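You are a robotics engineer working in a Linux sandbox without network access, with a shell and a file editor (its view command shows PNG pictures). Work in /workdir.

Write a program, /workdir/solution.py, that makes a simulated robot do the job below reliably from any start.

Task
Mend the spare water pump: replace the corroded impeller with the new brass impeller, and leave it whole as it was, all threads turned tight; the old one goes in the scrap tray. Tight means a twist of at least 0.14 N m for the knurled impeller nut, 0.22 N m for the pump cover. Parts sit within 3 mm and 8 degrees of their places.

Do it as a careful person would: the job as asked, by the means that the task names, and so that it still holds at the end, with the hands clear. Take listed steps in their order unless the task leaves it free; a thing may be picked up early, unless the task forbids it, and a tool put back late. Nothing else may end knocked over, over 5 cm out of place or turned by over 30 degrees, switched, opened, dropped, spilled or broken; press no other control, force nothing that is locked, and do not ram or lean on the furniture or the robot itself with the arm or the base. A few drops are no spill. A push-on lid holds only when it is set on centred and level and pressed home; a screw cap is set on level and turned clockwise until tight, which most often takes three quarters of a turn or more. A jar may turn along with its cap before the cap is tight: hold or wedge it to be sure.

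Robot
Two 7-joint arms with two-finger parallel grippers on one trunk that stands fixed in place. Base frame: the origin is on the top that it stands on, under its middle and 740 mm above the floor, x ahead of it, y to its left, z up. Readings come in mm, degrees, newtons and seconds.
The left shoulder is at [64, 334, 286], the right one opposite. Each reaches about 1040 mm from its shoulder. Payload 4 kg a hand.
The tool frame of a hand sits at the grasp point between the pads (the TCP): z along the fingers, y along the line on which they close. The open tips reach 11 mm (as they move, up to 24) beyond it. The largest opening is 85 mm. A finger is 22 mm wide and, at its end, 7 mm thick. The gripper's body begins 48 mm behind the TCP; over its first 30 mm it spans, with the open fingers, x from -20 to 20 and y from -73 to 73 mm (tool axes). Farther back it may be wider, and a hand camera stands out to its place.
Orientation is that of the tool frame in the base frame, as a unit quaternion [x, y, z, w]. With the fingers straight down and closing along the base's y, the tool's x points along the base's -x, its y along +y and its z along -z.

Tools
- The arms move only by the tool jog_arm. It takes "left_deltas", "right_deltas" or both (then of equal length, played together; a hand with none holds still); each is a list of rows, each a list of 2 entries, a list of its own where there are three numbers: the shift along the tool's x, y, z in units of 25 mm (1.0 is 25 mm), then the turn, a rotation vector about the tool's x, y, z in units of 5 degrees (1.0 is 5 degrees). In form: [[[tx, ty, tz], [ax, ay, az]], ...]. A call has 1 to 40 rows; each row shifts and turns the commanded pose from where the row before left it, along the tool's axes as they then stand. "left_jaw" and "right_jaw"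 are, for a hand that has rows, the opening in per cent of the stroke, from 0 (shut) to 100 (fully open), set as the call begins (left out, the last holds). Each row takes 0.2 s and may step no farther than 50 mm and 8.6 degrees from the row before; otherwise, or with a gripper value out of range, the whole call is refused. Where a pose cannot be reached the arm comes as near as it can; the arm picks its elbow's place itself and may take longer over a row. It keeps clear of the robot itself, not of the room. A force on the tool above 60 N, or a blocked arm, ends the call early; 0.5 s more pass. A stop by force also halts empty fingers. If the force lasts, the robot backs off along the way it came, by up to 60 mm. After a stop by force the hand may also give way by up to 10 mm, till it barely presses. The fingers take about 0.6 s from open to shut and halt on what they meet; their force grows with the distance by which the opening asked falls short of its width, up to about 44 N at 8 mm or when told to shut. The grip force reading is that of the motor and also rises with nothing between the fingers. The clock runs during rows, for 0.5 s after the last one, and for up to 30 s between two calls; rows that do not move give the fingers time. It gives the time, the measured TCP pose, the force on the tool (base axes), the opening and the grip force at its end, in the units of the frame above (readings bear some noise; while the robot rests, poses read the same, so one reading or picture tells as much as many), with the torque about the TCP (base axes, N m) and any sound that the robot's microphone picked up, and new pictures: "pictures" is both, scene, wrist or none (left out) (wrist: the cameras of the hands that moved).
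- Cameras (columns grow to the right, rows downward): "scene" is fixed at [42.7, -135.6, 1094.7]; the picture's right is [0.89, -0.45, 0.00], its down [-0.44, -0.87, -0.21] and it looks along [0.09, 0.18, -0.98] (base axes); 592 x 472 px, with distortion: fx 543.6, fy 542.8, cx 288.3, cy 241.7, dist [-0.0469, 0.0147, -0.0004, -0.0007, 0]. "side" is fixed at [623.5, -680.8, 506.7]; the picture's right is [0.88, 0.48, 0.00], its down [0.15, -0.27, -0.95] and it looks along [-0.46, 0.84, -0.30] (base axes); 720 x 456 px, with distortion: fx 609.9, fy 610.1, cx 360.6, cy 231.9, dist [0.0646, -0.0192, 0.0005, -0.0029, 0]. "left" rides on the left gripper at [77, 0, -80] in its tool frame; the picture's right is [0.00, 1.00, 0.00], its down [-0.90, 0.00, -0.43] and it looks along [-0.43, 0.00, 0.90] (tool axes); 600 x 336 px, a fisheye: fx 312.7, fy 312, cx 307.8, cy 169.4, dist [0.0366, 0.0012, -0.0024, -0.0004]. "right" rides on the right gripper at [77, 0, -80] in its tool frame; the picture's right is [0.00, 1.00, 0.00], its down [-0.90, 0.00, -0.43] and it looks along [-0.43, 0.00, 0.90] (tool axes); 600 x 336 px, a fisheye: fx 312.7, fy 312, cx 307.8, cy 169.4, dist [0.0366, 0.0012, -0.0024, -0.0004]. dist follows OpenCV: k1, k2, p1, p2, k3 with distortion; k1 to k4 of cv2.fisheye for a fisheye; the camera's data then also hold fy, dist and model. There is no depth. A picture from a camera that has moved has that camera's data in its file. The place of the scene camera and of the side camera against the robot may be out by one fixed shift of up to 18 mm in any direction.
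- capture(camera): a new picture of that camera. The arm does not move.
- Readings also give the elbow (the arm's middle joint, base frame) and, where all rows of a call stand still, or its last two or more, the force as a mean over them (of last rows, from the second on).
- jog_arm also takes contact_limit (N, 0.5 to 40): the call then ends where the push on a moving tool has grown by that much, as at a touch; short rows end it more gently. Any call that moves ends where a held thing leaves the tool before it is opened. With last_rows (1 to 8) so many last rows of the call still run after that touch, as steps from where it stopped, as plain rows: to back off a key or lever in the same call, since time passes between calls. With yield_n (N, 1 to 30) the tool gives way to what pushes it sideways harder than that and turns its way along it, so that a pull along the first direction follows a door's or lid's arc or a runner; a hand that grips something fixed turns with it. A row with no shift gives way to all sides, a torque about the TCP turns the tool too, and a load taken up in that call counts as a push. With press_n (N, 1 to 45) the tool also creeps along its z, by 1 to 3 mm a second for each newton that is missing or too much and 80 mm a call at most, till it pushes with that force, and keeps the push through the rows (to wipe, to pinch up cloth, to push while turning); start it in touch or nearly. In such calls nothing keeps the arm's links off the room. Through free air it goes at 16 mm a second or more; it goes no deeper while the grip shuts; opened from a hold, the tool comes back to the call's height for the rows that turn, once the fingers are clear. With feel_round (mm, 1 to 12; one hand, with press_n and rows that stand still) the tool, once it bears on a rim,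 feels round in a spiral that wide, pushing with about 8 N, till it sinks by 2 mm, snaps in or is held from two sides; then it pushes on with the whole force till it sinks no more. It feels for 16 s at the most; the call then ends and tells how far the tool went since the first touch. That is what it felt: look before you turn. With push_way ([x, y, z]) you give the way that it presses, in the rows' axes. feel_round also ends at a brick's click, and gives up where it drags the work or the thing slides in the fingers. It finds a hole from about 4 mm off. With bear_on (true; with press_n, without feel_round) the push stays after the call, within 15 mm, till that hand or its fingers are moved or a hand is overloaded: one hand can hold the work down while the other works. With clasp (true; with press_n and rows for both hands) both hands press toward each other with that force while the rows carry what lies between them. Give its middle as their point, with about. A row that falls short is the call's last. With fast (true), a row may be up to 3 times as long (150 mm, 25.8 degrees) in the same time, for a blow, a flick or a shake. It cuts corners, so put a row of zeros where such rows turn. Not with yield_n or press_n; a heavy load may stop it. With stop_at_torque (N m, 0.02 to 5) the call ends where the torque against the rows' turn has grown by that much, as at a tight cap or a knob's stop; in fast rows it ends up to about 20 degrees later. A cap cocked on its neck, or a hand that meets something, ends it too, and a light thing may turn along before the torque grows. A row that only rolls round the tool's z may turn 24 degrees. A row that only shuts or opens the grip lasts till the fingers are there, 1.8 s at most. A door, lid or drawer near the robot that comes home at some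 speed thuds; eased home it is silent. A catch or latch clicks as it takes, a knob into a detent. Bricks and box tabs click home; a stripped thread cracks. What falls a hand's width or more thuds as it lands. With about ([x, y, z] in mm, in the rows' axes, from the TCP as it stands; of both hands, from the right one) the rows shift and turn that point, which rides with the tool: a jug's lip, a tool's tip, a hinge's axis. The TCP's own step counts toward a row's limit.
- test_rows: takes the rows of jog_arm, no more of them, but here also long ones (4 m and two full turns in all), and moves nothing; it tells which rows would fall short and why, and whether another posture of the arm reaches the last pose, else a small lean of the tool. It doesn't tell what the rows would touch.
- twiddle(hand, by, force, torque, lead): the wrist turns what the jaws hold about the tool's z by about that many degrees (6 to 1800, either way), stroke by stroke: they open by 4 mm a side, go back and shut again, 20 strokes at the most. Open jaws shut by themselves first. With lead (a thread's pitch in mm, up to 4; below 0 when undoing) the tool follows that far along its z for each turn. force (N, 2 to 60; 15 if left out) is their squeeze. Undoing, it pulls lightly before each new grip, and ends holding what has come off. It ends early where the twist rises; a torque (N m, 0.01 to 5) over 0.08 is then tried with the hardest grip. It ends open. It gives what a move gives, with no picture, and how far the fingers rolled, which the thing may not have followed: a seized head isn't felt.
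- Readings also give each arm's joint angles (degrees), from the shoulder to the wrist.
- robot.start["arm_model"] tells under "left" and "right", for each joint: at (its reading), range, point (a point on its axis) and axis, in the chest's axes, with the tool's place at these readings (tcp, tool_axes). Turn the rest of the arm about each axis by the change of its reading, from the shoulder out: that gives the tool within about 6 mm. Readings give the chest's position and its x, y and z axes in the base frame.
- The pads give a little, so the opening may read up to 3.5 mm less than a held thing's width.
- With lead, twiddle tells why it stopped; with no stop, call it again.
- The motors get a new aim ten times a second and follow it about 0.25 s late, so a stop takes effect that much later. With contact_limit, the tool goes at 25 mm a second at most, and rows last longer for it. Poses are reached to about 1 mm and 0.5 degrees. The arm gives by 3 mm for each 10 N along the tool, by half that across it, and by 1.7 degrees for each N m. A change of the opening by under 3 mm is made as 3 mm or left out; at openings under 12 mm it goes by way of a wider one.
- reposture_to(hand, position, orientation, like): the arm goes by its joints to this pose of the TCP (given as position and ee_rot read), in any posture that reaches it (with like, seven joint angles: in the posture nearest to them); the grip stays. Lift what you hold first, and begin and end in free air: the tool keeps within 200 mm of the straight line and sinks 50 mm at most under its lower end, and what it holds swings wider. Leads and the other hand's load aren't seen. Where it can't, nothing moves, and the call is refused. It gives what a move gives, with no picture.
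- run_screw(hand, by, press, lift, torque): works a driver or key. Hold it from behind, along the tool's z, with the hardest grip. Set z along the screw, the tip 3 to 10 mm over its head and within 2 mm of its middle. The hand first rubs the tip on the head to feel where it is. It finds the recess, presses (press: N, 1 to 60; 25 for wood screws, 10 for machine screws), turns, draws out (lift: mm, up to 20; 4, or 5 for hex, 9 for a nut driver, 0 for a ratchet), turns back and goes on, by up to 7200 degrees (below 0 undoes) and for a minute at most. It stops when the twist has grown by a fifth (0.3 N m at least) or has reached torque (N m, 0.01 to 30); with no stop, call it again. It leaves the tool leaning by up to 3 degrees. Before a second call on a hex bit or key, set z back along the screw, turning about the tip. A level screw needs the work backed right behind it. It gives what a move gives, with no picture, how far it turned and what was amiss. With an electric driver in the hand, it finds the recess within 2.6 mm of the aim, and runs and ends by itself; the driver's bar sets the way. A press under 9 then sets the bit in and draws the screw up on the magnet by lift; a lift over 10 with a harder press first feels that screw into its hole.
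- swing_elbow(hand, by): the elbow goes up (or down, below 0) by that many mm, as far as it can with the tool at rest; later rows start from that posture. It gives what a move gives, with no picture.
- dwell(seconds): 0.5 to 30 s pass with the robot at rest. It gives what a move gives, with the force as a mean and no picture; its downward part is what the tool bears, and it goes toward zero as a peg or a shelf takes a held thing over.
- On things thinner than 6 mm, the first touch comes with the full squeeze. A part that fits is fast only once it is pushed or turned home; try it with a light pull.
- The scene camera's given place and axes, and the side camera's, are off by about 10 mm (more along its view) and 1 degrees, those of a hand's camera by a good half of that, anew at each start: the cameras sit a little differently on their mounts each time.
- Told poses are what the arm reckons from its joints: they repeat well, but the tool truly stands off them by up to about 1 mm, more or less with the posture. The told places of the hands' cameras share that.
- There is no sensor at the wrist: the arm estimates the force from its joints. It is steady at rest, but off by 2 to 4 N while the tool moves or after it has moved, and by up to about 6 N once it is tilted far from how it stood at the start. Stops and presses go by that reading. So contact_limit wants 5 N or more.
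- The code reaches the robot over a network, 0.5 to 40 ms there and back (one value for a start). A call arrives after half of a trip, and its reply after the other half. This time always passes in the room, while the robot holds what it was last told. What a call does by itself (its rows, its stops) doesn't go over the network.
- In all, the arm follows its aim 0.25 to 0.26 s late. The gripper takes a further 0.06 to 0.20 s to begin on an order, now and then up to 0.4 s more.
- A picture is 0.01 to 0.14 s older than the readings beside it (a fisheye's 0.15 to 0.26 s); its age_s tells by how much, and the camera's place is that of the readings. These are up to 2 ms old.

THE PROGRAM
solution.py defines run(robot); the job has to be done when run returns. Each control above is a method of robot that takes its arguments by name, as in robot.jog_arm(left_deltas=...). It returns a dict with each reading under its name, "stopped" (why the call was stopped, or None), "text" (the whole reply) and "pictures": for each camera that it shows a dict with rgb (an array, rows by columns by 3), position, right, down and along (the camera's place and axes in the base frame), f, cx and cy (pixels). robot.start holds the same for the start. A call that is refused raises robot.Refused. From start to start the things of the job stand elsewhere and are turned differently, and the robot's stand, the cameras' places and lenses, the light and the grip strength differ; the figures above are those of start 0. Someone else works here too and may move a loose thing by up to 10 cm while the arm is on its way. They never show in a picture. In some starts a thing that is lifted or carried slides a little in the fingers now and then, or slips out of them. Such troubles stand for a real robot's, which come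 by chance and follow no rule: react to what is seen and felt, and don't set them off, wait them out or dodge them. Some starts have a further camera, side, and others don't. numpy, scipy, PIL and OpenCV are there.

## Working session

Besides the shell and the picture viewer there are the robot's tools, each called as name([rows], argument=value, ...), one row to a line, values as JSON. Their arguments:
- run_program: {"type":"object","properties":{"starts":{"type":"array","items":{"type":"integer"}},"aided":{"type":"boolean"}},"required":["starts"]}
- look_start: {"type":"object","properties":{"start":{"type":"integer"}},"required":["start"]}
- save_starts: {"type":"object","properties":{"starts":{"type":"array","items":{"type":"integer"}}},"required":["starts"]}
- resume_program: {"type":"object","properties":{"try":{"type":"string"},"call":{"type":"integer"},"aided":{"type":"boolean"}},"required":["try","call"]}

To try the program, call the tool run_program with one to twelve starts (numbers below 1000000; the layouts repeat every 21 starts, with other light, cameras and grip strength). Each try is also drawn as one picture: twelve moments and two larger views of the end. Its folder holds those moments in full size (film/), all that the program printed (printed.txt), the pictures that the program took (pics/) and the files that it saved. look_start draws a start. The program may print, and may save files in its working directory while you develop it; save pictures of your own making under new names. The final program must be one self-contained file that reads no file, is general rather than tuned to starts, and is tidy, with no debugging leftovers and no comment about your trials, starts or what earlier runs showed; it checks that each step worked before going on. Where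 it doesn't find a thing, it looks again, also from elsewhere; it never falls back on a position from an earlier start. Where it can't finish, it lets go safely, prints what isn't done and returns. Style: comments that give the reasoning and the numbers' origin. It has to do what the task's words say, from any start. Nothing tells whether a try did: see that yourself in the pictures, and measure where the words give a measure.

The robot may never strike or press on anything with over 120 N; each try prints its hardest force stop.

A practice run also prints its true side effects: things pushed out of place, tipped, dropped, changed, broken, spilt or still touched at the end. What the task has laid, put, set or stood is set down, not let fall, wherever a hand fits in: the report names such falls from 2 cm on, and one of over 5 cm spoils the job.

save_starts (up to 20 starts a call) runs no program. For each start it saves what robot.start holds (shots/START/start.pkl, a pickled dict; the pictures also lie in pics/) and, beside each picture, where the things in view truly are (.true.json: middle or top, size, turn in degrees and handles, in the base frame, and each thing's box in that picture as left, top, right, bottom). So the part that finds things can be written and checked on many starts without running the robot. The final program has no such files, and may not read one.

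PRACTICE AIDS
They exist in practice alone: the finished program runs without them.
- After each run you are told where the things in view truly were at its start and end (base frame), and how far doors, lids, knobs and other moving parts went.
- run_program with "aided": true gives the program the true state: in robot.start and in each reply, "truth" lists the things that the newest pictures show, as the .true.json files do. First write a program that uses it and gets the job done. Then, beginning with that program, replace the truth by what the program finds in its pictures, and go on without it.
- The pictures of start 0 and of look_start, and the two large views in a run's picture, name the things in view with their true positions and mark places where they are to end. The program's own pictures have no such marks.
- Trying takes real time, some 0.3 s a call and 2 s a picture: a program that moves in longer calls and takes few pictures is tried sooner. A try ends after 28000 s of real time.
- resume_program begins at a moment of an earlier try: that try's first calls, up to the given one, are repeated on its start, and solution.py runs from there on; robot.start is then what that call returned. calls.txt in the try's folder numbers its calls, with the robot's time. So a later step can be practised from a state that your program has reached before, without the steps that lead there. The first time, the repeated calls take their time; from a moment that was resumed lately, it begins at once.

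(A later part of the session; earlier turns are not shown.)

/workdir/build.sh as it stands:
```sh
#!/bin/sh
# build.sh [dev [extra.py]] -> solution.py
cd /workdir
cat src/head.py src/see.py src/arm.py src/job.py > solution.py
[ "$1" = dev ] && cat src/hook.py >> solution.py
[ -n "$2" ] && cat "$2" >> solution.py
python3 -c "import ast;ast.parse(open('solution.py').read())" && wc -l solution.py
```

run_program(starts=[302,303,304,305,306,307,308,309,310,311,312,313], aided=true)

```text
start 302: the program ran to its end; ended at 761 s after 533 calls; force stops 0; side effects: none; picture: runs/062_start302/film.png
truly, at the start (base frame, mm): new brass impeller middle [249.0, -111.0, 12.0], turned 66.0 degrees; pump cover middle [150.0, -130.0, 169.0], turned 90.0 degrees; scrap tray top [130.0, 60.0, 4.0], turned 0.0 degrees
truly, at the end (base frame, mm): new brass impeller middle [150.0, -130.0, 140.0], turned -179.0 degrees; pump cover middle [150.0, -130.0, 169.0], turned 179.0 degrees; corroded impeller middle [139.0, 59.0, 16.0], turned 135.0 degrees; scrap tray top [130.0, 60.0, 4.0], turned 0.0 degrees; scrap tray middle [130.0, 60.0, 11.0], turned 90.0 degrees; leaflet middle [-173.0, 37.0, 133.0], turned 86.0 degrees
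The impeller nut is tight: 0.63 N m.
The pump cover is tight: 1.10 N m.
The pump is mended.
t=761 | {'reach': 98, 'look': 36}

start 303: the program ran to its end; ended at 996 s after 851 calls; force stops 0; side effects: none; picture: runs/062_start303/film.png
truly, at the start (base frame, mm): new brass impeller middle [164.0, -346.0, 12.0], turned 19.0 degrees; pump cover middle [20.0, -200.0, 169.0], turned 0.0 degrees; scrap tray top [210.0, -180.0, 4.0], turned -90.0 degrees; leaflet middle [314.0, 72.0, 133.0], turned -9.0 degrees; yoke middle [386.0, -195.0, 19.0], turned 0.0 degrees; small enamel cup middle [490.0, -230.0, 17.0], turned 0.0 degrees
truly, at the end (base frame, mm): new brass impeller middle [20.0, -200.0, 140.0], turned 0.0 degrees; pump cover middle [20.0, -200.0, 169.0], turned 44.0 degrees; corroded impeller middle [209.0, -179.0, 16.0], turned 0.0 degrees; scrap tray top [210.0, -180.0, 4.0], turned -90.0 degrees; scrap tray middle [210.0, -180.0, 11.0], turned 0.0 degrees
Looking again: the fingers missed the brass impeller.
The impeller nut is tight: 0.44 N m.
The pump cover is tight: 0.78 N m.
The pump is mended.
t=996 | {'reach': 172, 'look': 40}

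start 304: the program ran to its end; ended at 715 s after 508 calls; force stops 0; side effects: none; picture: runs/062_start304/film.png
truly, at the start (base frame, mm): new brass impeller middle [238.0, 23.0, 12.0], turned 123.0 degrees; pump cover middle [150.0, -130.0, 169.0], turned 90.0 degrees; scrap tray top [130.0, 60.0, 4.0], turned 0.0 degrees; feed auger middle [274.0, 315.0, 24.0], turned 90.0 degrees; scrap tray middle [130.0, 60.0, 11.0], turned 90.0 degrees; yoke middle [145.0, 236.0, 19.0], turned 90.0 degrees
truly, at the end (base frame, mm): new brass impeller middle [150.0, -130.0, 140.0], turned 90.0 degrees; pump cover middle [150.0, -130.0, 169.0], turned -180.0 degrees; corroded impeller middle [140.0, 56.0, 16.0], turned 136.0 degrees; scrap tray top [130.0, 60.0, 4.0], turned 0.0 degrees; scrap tray middle [130.0, 60.0, 11.0], turned 90.0 degrees
The impeller nut is tight: 0.55 N m.
The pump cover is tight: 0.58 N m.
The pump is mended.
t=715 | {'reach': 95, 'look': 34}

start 305: the program ran to its end; ended at 784 s after 543 calls; force stops 0; side effects: none; picture: runs/062_start305/film.png
truly, at the start (base frame, mm): new brass impeller middle [224.0, 84.0, 12.0], turned 94.0 degrees; pump cover middle [150.0, -130.0, 169.0], turned 90.0 degrees; scrap tray top [130.0, 60.0, 4.0], turned 0.0 degrees
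truly, at the end (base frame, mm): new brass impeller middle [150.0, -130.0, 140.0], turned -180.0 degrees; pump cover middle [150.0, -130.0, 169.0], turned -180.0 degrees; corroded impeller middle [132.0, 58.0, 16.0], turned 46.0 degrees; scrap tray top [130.0, 60.0, 4.0], turned 0.0 degrees; scrap tray middle [130.0, 60.0, 11.0], turned 90.0 degrees; leaflet middle [-188.0, -20.0, 133.0], turned 91.0 degrees
The impeller nut is tight: 0.52 N m.
Looking again: the pump cover slipped from the fingers.
The pump cover is tight: 1.06 N m.
The pump is mended.
t=784 | {'reach': 98, 'look': 40}

start 306: the program ran to its end; ended at 749 s after 513 calls; force stops 0; side effects: none; picture: runs/062_start306/film.png
truly, at the start (base frame, mm): new brass impeller middle [266.0, -10.0, 12.0], turned 86.0 degrees; pump cover middle [150.0, -130.0, 169.0], turned 90.0 degrees; scrap tray top [130.0, 60.0, 4.0], turned 0.0 degrees; feed auger middle [274.0, 315.0, 24.0], turned 90.0 degrees
truly, at the end (base frame, mm): new brass impeller middle [150.0, -130.0, 140.0], turned 0.0 degrees; pump cover middle [150.0, -130.0, 169.0], turned 180.0 degrees; corroded impeller middle [132.0, 57.0, 16.0], turned 135.0 degrees; scrap tray top [130.0, 60.0, 4.0], turned 0.0 degrees; scrap tray middle [130.0, 60.0, 11.0], turned 90.0 degrees; leaflet middle [-201.0, 12.0, 133.0], turned 88.0 degrees
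The impeller nut is tight: 0.65 N m.
The pump cover is tight: 1.33 N m.
The pump is mended.
t=749 | {'reach': 95, 'look': 34}

start 307: the program ran to its end; ended at 719 s after 502 calls; force stops 0; side effects: none; picture: runs/062_start307/film.png
truly, at the start (base frame, mm): new brass impeller middle [232.0, 53.0, 12.0], turned 76.0 degrees; pump cover middle [150.0, -130.0, 169.0], turned 90.0 degrees; scrap tray top [130.0, 60.0, 4.0], turned 0.0 degrees
truly, at the end (base frame, mm): new brass impeller middle [150.0, -130.0, 140.0], turned 1.0 degrees; pump cover middle [150.0, -130.0, 169.0], turned 180.0 degrees; corroded impeller middle [137.0, 55.0, 16.0], turned 135.0 degrees; scrap tray top [130.0, 60.0, 4.0], turned 0.0 degrees; scrap tray middle [130.0, 60.0, 11.0], turned 90.0 degrees
The impeller nut is tight: 0.38 N m.
The pump cover is tight: 0.76 N m.
The pump is mended.
t=719 | {'reach': 95, 'look': 34}

start 308: the program ran to its end; ended at 735 s after 538 calls; force stops 0; side effects: none; picture: runs/062_start308/film.png
truly, at the start (base frame, mm): new brass impeller middle [255.0, -9.0, 12.0], turned 95.0 degrees; pump cover middle [150.0, -130.0, 169.0], turned 90.0 degrees; scrap tray top [130.0, 60.0, 4.0], turned 0.0 degrees; feed auger middle [274.0, 315.0, 24.0], turned 90.0 degrees
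truly, at the end (base frame, mm): new brass impeller middle [150.0, -130.0, 140.0], turned -2.0 degrees; pump cover middle [150.0, -130.0, 169.0], turned -179.0 degrees; corroded impeller middle [140.0, 55.0, 16.0], turned 134.0 degrees; scrap tray top [130.0, 60.0, 4.0], turned 0.0 degrees; scrap tray middle [130.0, 60.0, 11.0], turned 90.0 degrees
The impeller nut is tight: 0.46 N m.
The pump cover is tight: 0.99 N m.
The pump is mended.
t=735 | {'reach': 95, 'look': 34}

start 309: the program ran to its end; ended at 750 s after 515 calls; force stops 0; side effects: none; picture: runs/062_start309/film.png
truly, at the start (base frame, mm): new brass impeller middle [249.0, -19.0, 12.0], turned 101.0 degrees; pump cover middle [150.0, -130.0, 169.0], turned 90.0 degrees; scrap tray top [130.0, 60.0, 4.0], turned 0.0 degrees; fridge right door middle [263.0, -811.0, 537.0], turned to 0.0 degrees (shut 0.0, open 110.0)
truly, at the end (base frame, mm): new brass impeller middle [150.0, -130.0, 140.0], turned 0.0 degrees; pump cover middle [150.0, -130.0, 169.0], turned -91.0 degrees; corroded impeller middle [137.0, 59.0, 16.0], turned 135.0 degrees; scrap tray top [130.0, 60.0, 4.0], turned 0.0 degrees; scrap tray middle [130.0, 60.0, 11.0], turned 90.0 degrees
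truly, parts that move: fridge right door turns from 0 (shut) to 110 (open) degrees: 0 at the start, 0 to 0 on the way, 0 at the end
The impeller nut is tight: 0.37 N m.
The pump cover is tight: 0.47 N m.
The pump is mended.
t=750 | {'reach': 95, 'look': 34}

start 310: the program ran to its end; ended at 866 s after 743 calls; force stops 0; side effects: none; picture: runs/062_start310/film.png
truly, at the start (base frame, mm): new brass impeller middle [174.0, -321.0, 12.0], turned -37.0 degrees; pump cover middle [20.0, -200.0, 169.0], turned 0.0 degrees; scrap tray top [210.0, -180.0, 4.0], turned -90.0 degrees; leaflet middle [309.0, 13.0, 133.0], turned -7.0 degrees
truly, at the end (base frame, mm): new brass impeller middle [20.0, -200.0, 140.0], turned 1.0 degrees; pump cover middle [20.0, -200.0, 169.0], turned -45.0 degrees; corroded impeller middle [209.0, -176.0, 16.0], turned 1.0 degrees; scrap tray top [210.0, -180.0, 4.0], turned -90.0 degrees; scrap tray middle [210.0, -180.0, 11.0], turned 0.0 degrees; leaflet middle [309.0, 13.0, 133.0], turned -7.0 degrees
The impeller nut is tight: 0.38 N m.
The pump cover is tight: 1.32 N m.
The pump is mended.
t=866 | {'reach': 117, 'look': 32}

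start 311: the program ran to its end; ended at 716 s after 510 calls; force stops 0; side effects: none; picture: runs/062_start311/film.png
truly, at the start (base frame, mm): new brass impeller middle [288.0, -93.0, 12.0], turned 112.0 degrees; pump cover middle [150.0, -130.0, 169.0], turned 90.0 degrees; scrap tray top [130.0, 60.0, 4.0], turned 0.0 degrees
truly, at the end (base frame, mm): new brass impeller middle [150.0, -130.0, 140.0], turned 1.0 degrees; pump cover middle [150.0, -130.0, 169.0], turned 178.0 degrees; corroded impeller middle [138.0, 58.0, 16.0], turned 135.0 degrees; scrap tray top [130.0, 60.0, 4.0], turned 0.0 degrees; scrap tray middle [130.0, 60.0, 11.0], turned 90.0 degrees
The impeller nut is tight: 0.47 N m.
The pump cover is tight: 0.96 N m.
The pump is mended.
t=716 | {'reach': 95, 'look': 34}

start 312: the program ran to its end; ended at 909 s after 794 calls; force stops 0; side effects: none; picture: runs/062_start312/film.png
truly, at the start (base frame, mm): new brass impeller middle [157.0, -326.0, 12.0], turned -17.0 degrees; pump cover middle [20.0, -200.0, 169.0], turned 0.0 degrees; scrap tray top [210.0, -180.0, 4.0], turned -90.0 degrees; leaflet middle [332.0, 48.0, 133.0], turned -16.0 degrees; feed auger middle [465.0, -324.0, 24.0], turned 0.0 degrees; yoke middle [386.0, -195.0, 19.0], turned 0.0 degrees; small enamel cup middle [490.0, -230.0, 17.0], turned 0.0 degrees
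truly, at the end (base frame, mm): new brass impeller middle [20.0, -200.0, 140.0], turned 91.0 degrees; pump cover middle [20.0, -200.0, 169.0], turned -45.0 degrees; corroded impeller middle [208.0, -181.0, 16.0], turned 1.0 degrees; scrap tray top [210.0, -180.0, 4.0], turned -90.0 degrees; scrap tray middle [210.0, -180.0, 11.0], turned 0.0 degrees
The impeller nut is tight: 0.49 N m.
The pump cover is tight: 0.87 N m.
The pump is mended.
t=909 | {'reach': 145, 'look': 36} | t=530 feel impeller z=184.2

start 313: the program ran to its end; ended at 718 s after 509 calls; force stops 0; side effects: none; picture: runs/062_start313/film.png
truly, at the start (base frame, mm): new brass impeller middle [279.0, 12.0, 12.0], turned 82.0 degrees; pump cover middle [150.0, -130.0, 169.0], turned 90.0 degrees; scrap tray top [130.0, 60.0, 4.0], turned 0.0 degrees
truly, at the end (base frame, mm): new brass impeller middle [150.0, -130.0, 140.0], turned 90.0 degrees; pump cover middle [150.0, -130.0, 169.0], turned 180.0 degrees; corroded impeller middle [133.0, 59.0, 16.0], turned 45.0 degrees; scrap tray top [130.0, 60.0, 4.0], turned 0.0 degrees; scrap tray middle [130.0, 60.0, 11.0], turned 90.0 degrees
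The impeller nut is tight: 0.57 N m.
The pump cover is tight: 1.13 N m.
The pump is mended.
t=718 | {'reach': 95, 'look': 34}
```

```bash
cd /workdir && diff -r src src_062 && echo same && ./build.sh && wc -l solution.py && awk 'length>120' solution.py | wc -l && grep -n -i "hook\|truth\|open(\|pickle\|imwrite" solution.py | head; sed -n 1,200p runs/062_start303/log.txt | cut -c1-200 | head -120
```

```text
same
1655 solution.py
1655 solution.py
0
842:    def open(self, width):
1338:        self.arm.open(85)
1369:                arm.open(hold.jaw)
1392:        arm.open(hold.jaw)
1404:        arm.open(hold.jaw)
1441:            arm.open(hold.jaw)
1482:            arm.open(hold.jaw)
1494:        self.arm.open(hold.jaw)
1543:        arm.open(arm.load.jaw)
1545:        arm.open(0)
    t=6.8 n=12 {} p=[249.9 -50.  400.3] d=[-0.1  0.   0.3] yaw=-90 lean=0.0 F=[0.6, -1.7, 0.9] Tz=0.03 w=85.2 g=0.0 J=[73, 15, 14, 72, -4, 93, 30] E=692.1 
> find_pump t=11
    t=13.6 n=6 {} p=[  29.5 -183.3  399.8] d=[-0.1 -0.2 -0.2] yaw=-93 lean=0 F=[-0.1, -2.7, 0.3] Tz=-0.02 w=85.2 g=0.0  
    t=15.1 n=1 {} p=[  29.6 -183.2  399.8] d=[ 0.  -0.1 -0.2] yaw=-93 lean=0 F=[-0.2, -2.7, 0.4] Tz=-0.02 w=85.2 g=0.1  
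    LOOK 1
    t=17.9 n=6 {} p=[249.7 -50.9 399.6] d=[-0.3 -0.9 -0.4] yaw=-90 lean=0.0 F=[-0.2, -2.6, 0.6] Tz=-0.18 w=85.2 g=0.0  
    t=22.2 n=15 {} p=[  30.  -183.7  400.4] d=[ 0.4 -0.6  0.4] yaw=27 lean=0 F=[-0.5, -1.4, 1.0] Tz=0.07 w=85.2 g=0.1 J=[106, 30, 27, 51, -13, 102, -111] E=649.1 
    t=23.0 n=1 {} p=[  30.1 -183.8  399.9] d=[ 0.5 -0.7 -0.1] yaw=27 lean=0 F=[-0.9, -0.6, 1.6] Tz=0.07 w=85.2 g=0.0  
    LOOK 2
>> sight_pump t=23
    t=25.2 n=1 {} p=[  22.  -198.5  399.2] d=[ 0.5 -0.  -0.8] yaw=30 lean=0 F=[0.3, -1.1, -0.6] Tz=-0.07 w=85.2 g=0.0  
    t=25.9 n=1 {} p=[  21.8 -198.4  399.5] d=[ 0.3  0.1 -0.5] yaw=30 lean=0 F=[0.4, -1.3, -0.5] Tz=-0.04 w=85.2 g=0.1  
    LOOK 3
    t=28.2 n=8 {} p=[  22.7 -199.   329.5] d=[ 1.2 -0.5 -0.5] yaw=-30 lean=0 F=[-0.5, 0.3, 0.9] Tz=-0.03 w=85.2 g=0.1 J=[102, 31, 16, 62, -8, 88, -58] E=647.0 
    t=28.9 n=1 {} p=[  22.4 -198.8  329.6] d=[ 0.9 -0.3 -0.4] yaw=-30 lean=0 F=[-0.3, 0.3, 0.7] Tz=-0.03 w=85.2 g=0.1  
    LOOK 4
    t=30.1 n=2 {} p=[  21.3 -198.8  249.4] d=[-0.2 -0.3 -0.6] yaw=-30 lean=0 F=[0.3, -0.5, 0.6] Tz=0.01 w=85.2 g=0.0  
    t=30.8 n=1 {} p=[  21.3 -198.8  249.7] d=[-0.2 -0.3 -0.3] yaw=-30 lean=0 F=[0.3, -0.5, 0.7] Tz=0.01 w=85.2 g=0.0  
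    LOOK 5
    t=32.3 n=4 {} p=[  21.3 -199.   249.7] d=[-0.2 -0.5 -0.3] yaw=10 lean=0 F=[-0.4, -1.0, 1.6] Tz=0.14 w=85.2 g=0.1  
    t=33.0 n=1 {} p=[  21.4 -198.9  249.5] d=[-0.1 -0.4 -0.5] yaw=10 lean=0 F=[0.7, -1.3, -0.1] Tz=0.08 w=85.2 g=0.1  
    LOOK 6
    t=34.5 n=4 {} p=[  21.5 -199.   249.5] d=[ 0.  -0.5 -0.5] yaw=50 lean=0 F=[1.1, -1.1, 0.6] Tz=0.14 w=85.2 g=0.1  
    t=35.2 n=1 {} p=[  21.4 -199.1  249.5] d=[-0.1 -0.6 -0.5] yaw=50 lean=0 F=[0.8, -0.9, 0.5] Tz=0.13 w=85.2 g=0.1  
    LOOK 7
    t=36.9 n=5 {} p=[  20.9 -198.7  249.3] d=[-0.6 -0.2 -0.7] yaw=90 lean=0 F=[0.1, 1.1, 1.7] Tz=-0.08 w=85.2 g=0.1  
    t=37.6 n=1 {} p=[  21.1 -198.6  249.6] d=[-0.4 -0.1 -0.4] yaw=90 lean=0 F=[0.1, 1.1, 1.7] Tz=-0.08 w=85.2 g=0.0  
    LOOK 8
    t=39.4 n=2 {} p=[  20.5 -199.2  328.4] d=[-1.  -0.7 -1.6] yaw=90 lean=0 F=[0.6, -1.6, 1.0] Tz=-0.01 w=85.2 g=0.1  
    t=40.2 n=1 {} p=[  20.6 -199.1  328.7] d=[-0.9 -0.6 -1.3] yaw=90 lean=0 F=[0.7, -1.5, 1.0] Tz=-0.01 w=85.2 g=0.0  
    LOOK 9
    t=42.4 n=8 {} p=[  21.2 -199.   329.8] d=[-0.3 -0.5 -0.2] yaw=30 lean=0 F=[0.6, -1.6, 1.5] Tz=0.08 w=85.2 g=0.0 J=[110, 32, 31, 61, -16, 90, -113] E=640.0 
    t=43.1 n=1 {} p=[  20.5 -198.8  329.7] d=[-1.  -0.3 -0.3] yaw=30 lean=0 F=[0.2, -1.7, 1.0] Tz=0.02 w=85.2 g=0.2  
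    LOOK 10
    t=46.3 n=1 {} p=[  20.9 -200.4  329.2] d=[ 0.  -0.2 -0.8] yaw=30 lean=0 F=[-0.3, -0.5, 0.8] Tz=0.01 w=85.2 g=0.1  
    t=47.3 n=2 {} p=[  20.7 -200.9  240.1] d=[-0.2 -0.7  0.1] yaw=30 lean=0 F=[0.8, -0.6, 1.9] Tz=0.05 w=85.2 g=0.0  
    AXIS True [  20.9 -200.2] [3.41, 0.44, -3.69, 0.25, -0.27, -0.18] (np.float64(-15.0), np.float64(75.0)) (array([  20., -200.,  169.]), 0.0, 0)
    t=49.5 n=8 {} p=[ 170.7 -201.   330. ] d=[-0.2 -0.8  0. ] yaw=-15 lean=0 F=[-0.2, -1.2, 0.5] Tz=0.12 w=85.2 g=0.1 J=[88, 33, 21, 58, -12, 91, -56] E=636.1 
    t=50.2 n=1 {} p=[ 170.7 -201.   329.9] d=[-0.2 -0.8 -0.1] yaw=-15 lean=0 F=[-0.2, -0.8, 0.3] Tz=0.12 w=85.2 g=0.1  
    LOOK 11
    t=52.4 n=8 {} p=[  20.8 -200.2  240.1] d=[-0.1 -0.   0.1] yaw=30 lean=0 F=[0.1, -2.0, 0.2] Tz=-0.03 w=85.2 g=0.0 J=[110, 35, 30, 74, -17, 75, -111] E=629.9 
    t=54.6 n=8 {} p=[ 95.3 -70.2 329.1] d=[-0.6  0.1 -0.9] yaw=75 lean=0 F=[0.5, -0.8, 2.1] Tz=0.05 w=85.2 g=0.1 J=[117, 14, 43, 89, -10, 80, -148] E=692.2 
    t=55.4 n=1 {} p=[ 95.2 -70.7 329.1] d=[-0.7 -0.4 -0.9] yaw=75 lean=0 F=[-0.2, -0.7, 1.8] Tz=0.07 w=85.2 g=0.1  
    LOOK 12
    t=57.6 n=8 {} p=[  20.2 -200.1  239.9] d=[-0.7  0.1 -0.1] yaw=30 lean=0 F=[-0.4, -1.0, -0.5] Tz=-0.11 w=85.2 g=0.1 J=[110, 35, 30, 74, -17, 76, -111] E=630.0 
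    t=61.1 n=14 {} p=[-54.2 -70.2 330.1] d=[-0.1  0.1  0.1] yaw=-60 lean=0 F=[-0.4, -2.2, -0.6] Tz=0.01 w=85.2 g=0.1 J=[115, 14, 12, 86, -3, 80, -42] E=692.9 
    t=61.8 n=1 {} p=[-54.1 -70.7 330.1] d=[ 0.  -0.4  0.1] yaw=-60 lean=0 F=[-0.2, -2.6, 0.2] Tz=0.0 w=85.2 g=0.0  
    LOOK 13
    t=65.2 n=14 {} p=[  20.9 -200.7  240.2] d=[ 0.  -0.5  0.2] yaw=30 lean=0 F=[1.8, -0.9, 1.1] Tz=0.11 w=85.2 g=0.1 J=[111, 35, 31, 74, -18, 76, -111] E=629.0 
    t=68.5 n=6 {} p=[-129.7 -200.2  330.1] d=[-0.6 -0.   0.1] yaw=30 lean=0 F=[0.6, -1.4, 1.1] Tz=0.06 w=85.2 g=0.0  
    t=69.2 n=1 {} p=[-129.6 -200.2  330. ] d=[-0.5 -0.   0. ] yaw=30 lean=0 F=[-0.1, -2.5, 1.4] Tz=0.09 w=85.2 g=0.0  
    LOOK 14
    t=71.1 n=6 {} p=[  20.7 -200.4  241.3] d=[-0.2 -0.2  1.3] yaw=30 lean=0 F=[0.4, -1.3, 1.7] Tz=0.11 w=85.2 g=0.0  
> find_tray t=71
    t=74.7 n=7 {} p=[ 220.6 -160.7  330. ] d=[ 0.1 -0.1  0. ] yaw=60 lean=0 F=[0.0, -2.2, 0.4] Tz=0.16 w=85.2 g=0.0 J=[73, 29, 3, 64, -2, 87, -131] E=655.0 
    t=75.5 n=1 {} p=[ 220.  -160.7  330.6] d=[-0.5 -0.1  0.6] yaw=60 lean=0 F=[0.0, -2.1, 0.3] Tz=0.16 w=85.2 g=0.2  
    LOOK 15
    t=79.0 n=7 {} p=[  20.5 -200.8  240.5] d=[-0.4 -0.6  0.5] yaw=30 lean=0 F=[0.9, -0.5, 0.7] Tz=0.2 w=85.2 g=0.1 J=[91, 33, -5, 73, 3, 74, -127] E=637.0 
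    TRAY [ 209.9 -176.3] [210.0, -180.0, 11.0]
> find_impeller t=79
    t=81.1 n=6 {} p=[ 142.6 -263.6  329.9] d=[-0.1  0.3 -0.1] yaw=60 lean=0 F=[0.5, -0.9, 0.4] Tz=0.11 w=85.2 g=0.0  
    t=81.8 n=1 {} p=[ 142.7 -263.6  330.4] d=[0.  0.3 0.4] yaw=60 lean=0 F=[0.5, -0.7, -0.3] Tz=0.06 w=85.2 g=0.1  
    LOOK 16
    t=84.0 n=6 {} p=[  20.7 -199.9  240.1] d=[-0.2  0.3  0.1] yaw=30 lean=0 F=[-0.4, -1.7, -0.5] Tz=0.03 w=85.2 g=0.0  
> put_aside:pump cover t=84
>> take_out:pump cover t=84
    t=85.1 n=1 {'left_jaw': 80.82352941176471} p=[  20.8 -200.   240. ] d=[-0.1  0.2  0. ] yaw=30 lean=0 F=[-0.6, -1.4, 0.0] Tz=0.05 w=69.2 g=0.0  
    t=86.5 n=4 {} p=[  20.6 -200.2  239.7] d=[-0.3 -0.  -0.3] yaw=-15 lean=0 F=[-0.7, -0.4, 0.8] Tz=0.16 w=69.2 g=0.1  
    t=87.2 n=1 {} p=[  20.3 -200.4  239.8] d=[-0.6 -0.2 -0.2] yaw=-15 lean=0 F=[-0.6, -0.4, 0.9] Tz=0.17 w=69.2 g=0.0  
    t=88.0 n=1 {} p=[  20.4 -200.5  234.2] d=[-0.5 -0.3  0.2] yaw=-15 lean=0 F=[1.3, -1.2, -1.1] Tz=0.19 w=69.2 g=0.1  
    t=91.1 n=12 {'contact_limit': 7} p=[  20.6 -200.2  188.1] d=[-0.3 -0.  -0.9] yaw=-15 lean=0 F=[-0.6, -0.5, 0.8] Tz=0.1 w=69.2 g=0.1 J=[85, 37, -16, 78, 11, 66, -87] E=623.0 
    t=92.8 n=1 {'left_jaw': 0} p=[  20.7 -200.   188.5] d=[-0.2  0.2 -0.5] yaw=-15 lean=0 F=[0.1, 0.7, 0.1] Tz=0.07 w=55.6 g=23.8  
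>>> unscrew:pump cover t=93
    t=94.9 n=8 {} p=[  19.8 -198.3  188.9] d=[-1.1  1.9 -0.1] yaw=75 lean=0 F=[-1.0, 1.5, 2.6] Tz=0.09 w=55.6 g=23.6 J=[98, 36, 7, 79, -4, 66, -166] E=628.0 
    t=96.3 n=1 {'left_jaw': 80.82352941176471} p=[  19.8 -198.3  188.8] d=[-1.1  1.9 -0.2] yaw=75 lean=0 F=[0.5, -2.6, 1.3] Tz=0.13 w=69.2 g=0.1  
    t=98.4 n=8 {} p=[  20.5 -200.6  188.6] d=[-0.4 -0.4 -0.4] yaw=-15 lean=0 F=[-0.6, -1.2, 0.6] Tz=-0.02 w=69.2 g=0.0 J=[86, 37, -15, 78, 10, 67, -87] E=623.0 
    t=99.2 n=1 {} p=[  19.8 -199.8  189.4] d=[ 0.4 -0.1 -0.2] yaw=-15 lean=0 F=[0.7, -1.8, 0.6] Tz=-0.07 w=69.2 g=0.0  
    t=100.8 n=1 {'left_jaw': 0} p=[  19.9 -199.5  189.5] d=[ 0.5  0.2 -0.1] yaw=-15 lean=0 F=[1.8, 0.5, 1.1] Tz=-0.07 w=54.9 g=23.9  
    t=103.0 n=8 {} p=[  19.5 -199.5  189.9] d=[0.1 0.2 0.3] yaw=75 lean=0 F=[1.3, 1.0, 2.4] Tz=0.05 w=54.9 g=23.7 J=[99, 36, 8, 79, -5, 66, -165] E=628.0 
    t=103.9 n=1 {'left_jaw': 80.82352941176471} p=[  18.9 -200.2  188.6] d=[-0.5 -0.5 -1. ] yaw=75 lean=0 F=[0.1, -1.4, 1.7] Tz=0.08 w=69.2 g=0.1  
    t=106.1 n=8 {} p=[  19.2 -200.   188.8] d=[-0.2 -0.3 -0.8] yaw=-15 lean=0 F=[-0.5, -1.0, -0.1] Tz=0.13 w=69.2 g=0.1 J=[86, 37, -16, 78, 10, 66, -87] E=624.0 
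    t=106.8 n=1 {} p=[  19.6 -200.2  189.8] d=[ 0.1 -0.7 -0.3] yaw=-15 lean=0 F=[-0.3, -1.3, 0.8] Tz=0.08 w=69.2 g=0.1  
    t=108.5 n=1 {'left_jaw': 0} p=[  19.5 -199.6  190.2] d=[ 0.  -0.1  0.1] yaw=-15 lean=0 F=[0.4, -0.8, 0.2] Tz=0.15 w=56.0 g=23.0  
    t=110.6 n=8 {} p=[  19.6 -199.8  190.7] d=[ 0.1 -0.3  0.6] yaw=75 lean=0 F=[-0.2, -1.3, 3.0] Tz=-0.03 w=56.0 g=23.9 J=[99, 36, 8, 79, -5, 66, -166] E=628.1 
    t=111.6 n=1 {'left_jaw': 80.82352941176471} p=[  19.6 -199.7  189.6] d=[ 0.1 -0.2 -0.5] yaw=75 lean=0 F=[0.5, -3.1, 0.8] Tz=0.13 w=69.2 g=0.0  
    t=113.7 n=8 {} p=[  19.9 -200.   189.8] d=[ 0.4 -0.5 -0.3] yaw=-15 lean=0 F=[1.7, -2.9, -0.2] Tz=0.0 w=69.2 g=0.0 J=[86, 37, -14, 78, 9, 67, -86] E=624.2 
    t=114.5 n=1 {} p=[  19.6 -199.8  189.8] d=[ 0.1 -0.2 -0.8] yaw=-15 lean=0 F=[1.7, -2.8, -0.2] Tz=-0.01 w=69.2 g=0.1  
    t=116.2 n=1 {'left_jaw': 0} p=[  19.7 -199.6  189.9] d=[ 0.2 -0.  -0.8] yaw=-15 lean=0 F=[1.4, -1.5, 2.0] Tz=-0.04 w=54.9 g=23.4  
    t=118.3 n=8 {} p=[  19.4 -199.6  190.3] d=[-0.1 -0.  -0.3] yaw=75 lean=0 F=[-0.2, -1.7, -0.4] Tz=0.07 w=54.9 g=23.3 J=[98, 35, 7, 79, -5, 66, -166] E=628.1 
    t=119.3 n=1 {'left_jaw': 80.82352941176471} p=[  19.5 -199.6  190.3] d=[-0.  -0.  -0.3] yaw=75 lean=0 F=[0.1, -1.3, -0.5] Tz=0.02 w=69.2 g=0.1  
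    t=121.4 n=8 {} p=[  19.4 -199.9  190.3] d=[-0.1 -0.3 -0.3] yaw=-15 lean=0 F=[0.8, -1.1, 0.7] Tz=0.02 w=69.2 g=0.1 J=[86, 37, -15, 78, 10, 67, -87] E=624.0 
    t=122.2 n=1 {} p=[  19.1 -199.8  190.4] d=[-0.4 -0.2 -0.8] yaw=-15 lean=0 F=[0.8, -1.1, 0.6] Tz=0.03 w=69.2 g=0.0  
    t=123.6 n=1 {'left_jaw': 0} p=[  19.2 -199.6  190.5] d=[-0.3 -0.  -0.7] yaw=-15 lean=0 F=[1.4, -0.8, 0.8] Tz=0.01 w=55.6 g=23.5  
    t=125.8 n=8 {} p=[  19.4 -199.9  191.1] d=[-0.1 -0.3 -0.1] yaw=75 lean=0 F=[0.2, -2.1, 1.2] Tz=0.08 w=55.6 g=23.9 J=[98, 36, 7, 78, -4, 66, -166] E=628.0 
    t=126.7 n=1 {'left_jaw': 80.82352941176471} p=[  19.5 -199.8  191.1] d=[-0.  -0.2 -0.1] yaw=75 lean=0 F=[0.2, -1.9, 1.0] Tz=0.03 w=69.2 g=0.2  
    t=128.9 n=8 {} p=[  19.2 -199.6  190.1] d=[-0.3 -0.  -1.1] yaw=-15 lean=0 F=[-0.5, -0.2, 1.2] Tz=0.0 w=69.2 g=0.1 J=[86, 37, -15, 78, 10, 66, -86] E=624.0 
    t=129.6 n=1 {} p=[  19.1 -199.5  191.4] d=[-0.4  0.1 -0.3] yaw=-15 lean=0 F=[0.9, 0.0, 1.6] Tz=-0.01 w=69.2 g=0.2  
    t=131.1 n=1 {'left_jaw': 0} p=[  19.2 -199.3  191.5] d=[-0.3  0.3 -0.2] yaw=-15 lean=0 F=[1.2, -0.2, 1.6] Tz=0.04 w=54.9 g=23.7  
    t=133.2 n=8 {} p=[  19.5 -200.1  192. ] d=[ 0.  -0.5  0.2] yaw=75 lean=0 F=[-0.3, -1.0, 3.3] Tz=0.08 w=54.9 g=23.7 J=[99, 35, 8, 79, -5, 66, -165] E=629.1 
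    t=134.2 n=1 {'left_jaw': 80.82352941176471} p=[  19.4 -199.6  190.8] d=[-0.1 -0.  -0.9] yaw=75 lean=0 F=[0.9, -1.7, 0.5] Tz=0.22 w=69.2 g=0.0  
    t=136.3 n=8 {} p=[  19.2 -200.1  191.3] d=[-0.3 -0.5 -0.4] yaw=-15 lean=0 F=[-0.4, -0.5, 1.0] Tz=0.11 w=69.2 g=0.1 J=[85, 37, -16, 78, 10, 67, -87] E=624.0 
    t=137.1 n=1 {} p=[  19.2 -200.   191.3] d=[-0.3 -0.4 -1. ] yaw=-15 lean=0 F=[-0.4, -0.5, 0.9] Tz=0.12 w=69.2 g=0.0  
    t=138.7 n=1 {'left_jaw': 0} p=[  19.5 -199.4  191.7] d=[-0.   0.2 -0.6] yaw=-15 lean=0 F=[0.3, -1.5, 1.0] Tz=0.12 w=55.6 g=23.9  
    t=140.9 n=8 {} p=[  19.6 -199.8  192.2] d=[ 0.1 -0.2 -0.1] yaw=75 lean=0 F=[0.6, -1.5, 3.5] Tz=0.02 w=55.6 g=23.5 J=[99, 35, 8, 79, -5, 66, -166] E=628.9 
    t=142.6 n=5 {'contact_limit': 14} p=[  19.6 -199.8  192.2] d=[  0.1  -0.2 -10.1] yaw=75 lean=0 F=[0.6, -1.9, 1.1] Tz=0.06 w=55.6 g=23.9  stopped in row 5 (left hand): the force on the tool changed
    t=143.8 n=1 {'left_jaw': 80.82352941176471} p=[  19.4 -199.7  192.4] d=[-0.1 -0.1  0.2] yaw=75 lean=0 F=[0.6, -1.7, 1.1] Tz=0.08 w=69.2 g=0.0  
    t=145.9 n=8 {} p=[  19.6 -199.8  192.2] d=[ 0.1 -0.2 -0. ] yaw=-15 lean=0 F=[-0.1, -1.1, 0.8] Tz=0.1 w=69.2 g=0.0 J=[86, 37, -14, 78, 9, 67, -86] E=624.1 
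    t=146.7 n=1 {} p=[  19.8 -199.6  193.5] d=[ 0.2 -0.1  0.7] yaw=-15 lean=0 F=[0.3, -2.3, 0.9] Tz=0.08 w=69.2 g=0.0  
    t=148.3 n=1 {'left_jaw': 0} p=[  19.9 -199.4  193.6] d=[0.3 0.1 0.8] yaw=-15 lean=0 F=[0.0, -2.0, 1.1] Tz=0.05 w=54.9 g=24.0  
    t=150.5 n=8 {} p=[  19.7 -199.6  194.1] d=[ 0.1 -0.1  1.2] yaw=75 lean=0 F=[-0.1, -2.2, 2.4] Tz=-0.08 w=54.9 g=24.1 J=[99, 35, 9, 79, -6, 66, -165] E=629.0 
    t=152.2 n=5 {'contact_limit': 14} p=[  19.7 -199.6  194.1] d=[ 0.1 -0.1 -8.8] yaw=75 lean=0 F=[-0.3, -2.6, -0.3] Tz=-0.1 w=54.9 g=23.8  stopped in row 5 (left hand): the force on the tool changed 
    t=153.2 n=1 {'left_jaw': 80.82352941176471} p=[  19.7 -199.6  194.2] d=[ 0.1 -0.1  0.1] yaw=75 lean=0 F=[-0.3, -2.4, -0.3] Tz=-0.09 w=69.2 g=0.0  
    t=155.3 n=8 {} p=[  19.5 -200.3  194.2] d=[-0.1 -0.8  0.1] yaw=-15 lean=0 F=[1.1, -2.3, 0.0] Tz=-0.01 w=69.2 g=0.1 J=[87, 36, -13, 78, 9, 67, -86] E=624.9 
    t=156.1 n=1 {} p=[  19.6 -200.3  193.1] d=[ 0.  -0.8 -0.3] yaw=-15 lean=0 F=[0.0, -1.2, 0.3] Tz=0.03 w=69.2 g=0.0  
    t=157.8 n=1 {'left_jaw': 0} p=[  19.5 -199.4  193.3] d=[-0.1  0.1 -0.1] yaw=-15 lean=0 F=[-0.5, -1.8, 0.1] Tz=-0.08 w=56.0 g=23.6  
    t=159.9 n=8 {} p=[  19.3 -199.8  193.3] d=[-0.3 -0.3 -0.1] yaw=75 lean=0 F=[-0.1, -2.0, -0.9] Tz=0.0 w=56.0 g=24.1 J=[100, 35, 10, 79, -6, 66, -165] E=629.0 
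    t=161.5 n=5 {'contact_limit': 14} p=[  19.2 -200.1  203.3] d=[-0.4 -0.6 -0.1] yaw=75 lean=0 F=[-0.1, -0.5, -2.8] Tz=-0.12 w=56.0 g=23.7  
    AXIS None [  19.6 -199.5] [3.41, 0.44, -3.69, 0.25, -0.27, -0.18] (np.float64(-15.0), np.float64(75.0)) (array([  20., -200.,  183.]), 90.0, 0)
    t=162.8 n=4 {'contact_limit': 14} p=[  19.6 -199.7  223.2] d=[ 0.  -0.2  0.2] yaw=75 lean=0 F=[1.0, -0.6, -2.0] Tz=0.03 w=56.0 g=23.7  
>> lay_aside:pump cover t=163
```

```bash
cd /workdir && grep -n "^>" runs/062_start303/log.txt | head -60; cat runs/062_start303/printed.txt | head -30
```

```text
2:> find_pump t=11
10:>> sight_pump t=23
54:> find_tray t=71
60:> find_impeller t=79
65:> put_aside:pump cover t=84
66:>> take_out:pump cover t=84
73:>>> unscrew:pump cover t=93
120:>> lay_aside:pump cover t=163
128:>>>> spot:pump cover t=177
136:> put_aside:pump cover t=180
138:> put_aside:diffuser ring t=180
139:>> take_out:diffuser ring t=180
147:>> lay_aside:diffuser ring t=190
155:>>>> spot:diffuser ring t=203
163:> put_aside:diffuser ring t=207
165:> put_aside:impeller nut t=207
166:>> take_out:impeller nut t=207
173:>>> unscrew:impeller nut t=214
298:>> lay_aside:impeller nut t=392
306:>>>> spot:impeller nut t=404
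314:> put_aside:impeller nut t=408
316:> find_shaft t=408
330:> scrap:corroded impeller t=418
331:>> find_tray t=418
337:>> take_out:corroded impeller t=427
351:>>> spot:corroded impeller t=448
359:> scrap:corroded impeller t=453
360:>> find_tray t=453
367:> refit:brass impeller t=461
368:>> pick:brass impeller t=461
373:>>> spot:brass impeller t=467
381:>> lay_aside:brass impeller t=473
390:>>>> spot:brass impeller t=485
398:> refit:brass impeller t=489
399:>> pick:brass impeller t=489
403:>>> spot:brass impeller t=494
415:> recover:brass impeller t=506
427:>> find_part:brass impeller t=516
438:> refit:brass impeller t=550
439:>> pick:brass impeller t=550
443:>>> spot:brass impeller t=570
451:>> seat:brass impeller t=576
463:> refit:impeller nut t=591
464:>> pick:impeller nut t=591
468:>>> spot:impeller nut t=596
476:>> seat:impeller nut t=602
484:>> screw_on:impeller nut t=612
648:>> stands_home:impeller nut t=820
659:> refit:diffuser ring t=829
660:>> pick:diffuser ring t=829
664:>>> spot:diffuser ring t=833
672:>> seat:diffuser ring t=840
684:> refit:pump cover t=854
685:>> pick:pump cover t=854
689:>>> spot:pump cover t=859
697:>> seat:pump cover t=866
705:>> screw_on:pump cover t=877
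781:>> stands_home:pump cover t=964
792:> find_part:corroded impeller t=973
802:> scrap:corroded impeller t=986
Looking again: the fingers missed the brass impeller.
The impeller nut is tight: 0.44 N m.
The pump cover is tight: 0.78 N m.
The pump is mended.
t=996 | {'reach': 172, 'look': 40}
```

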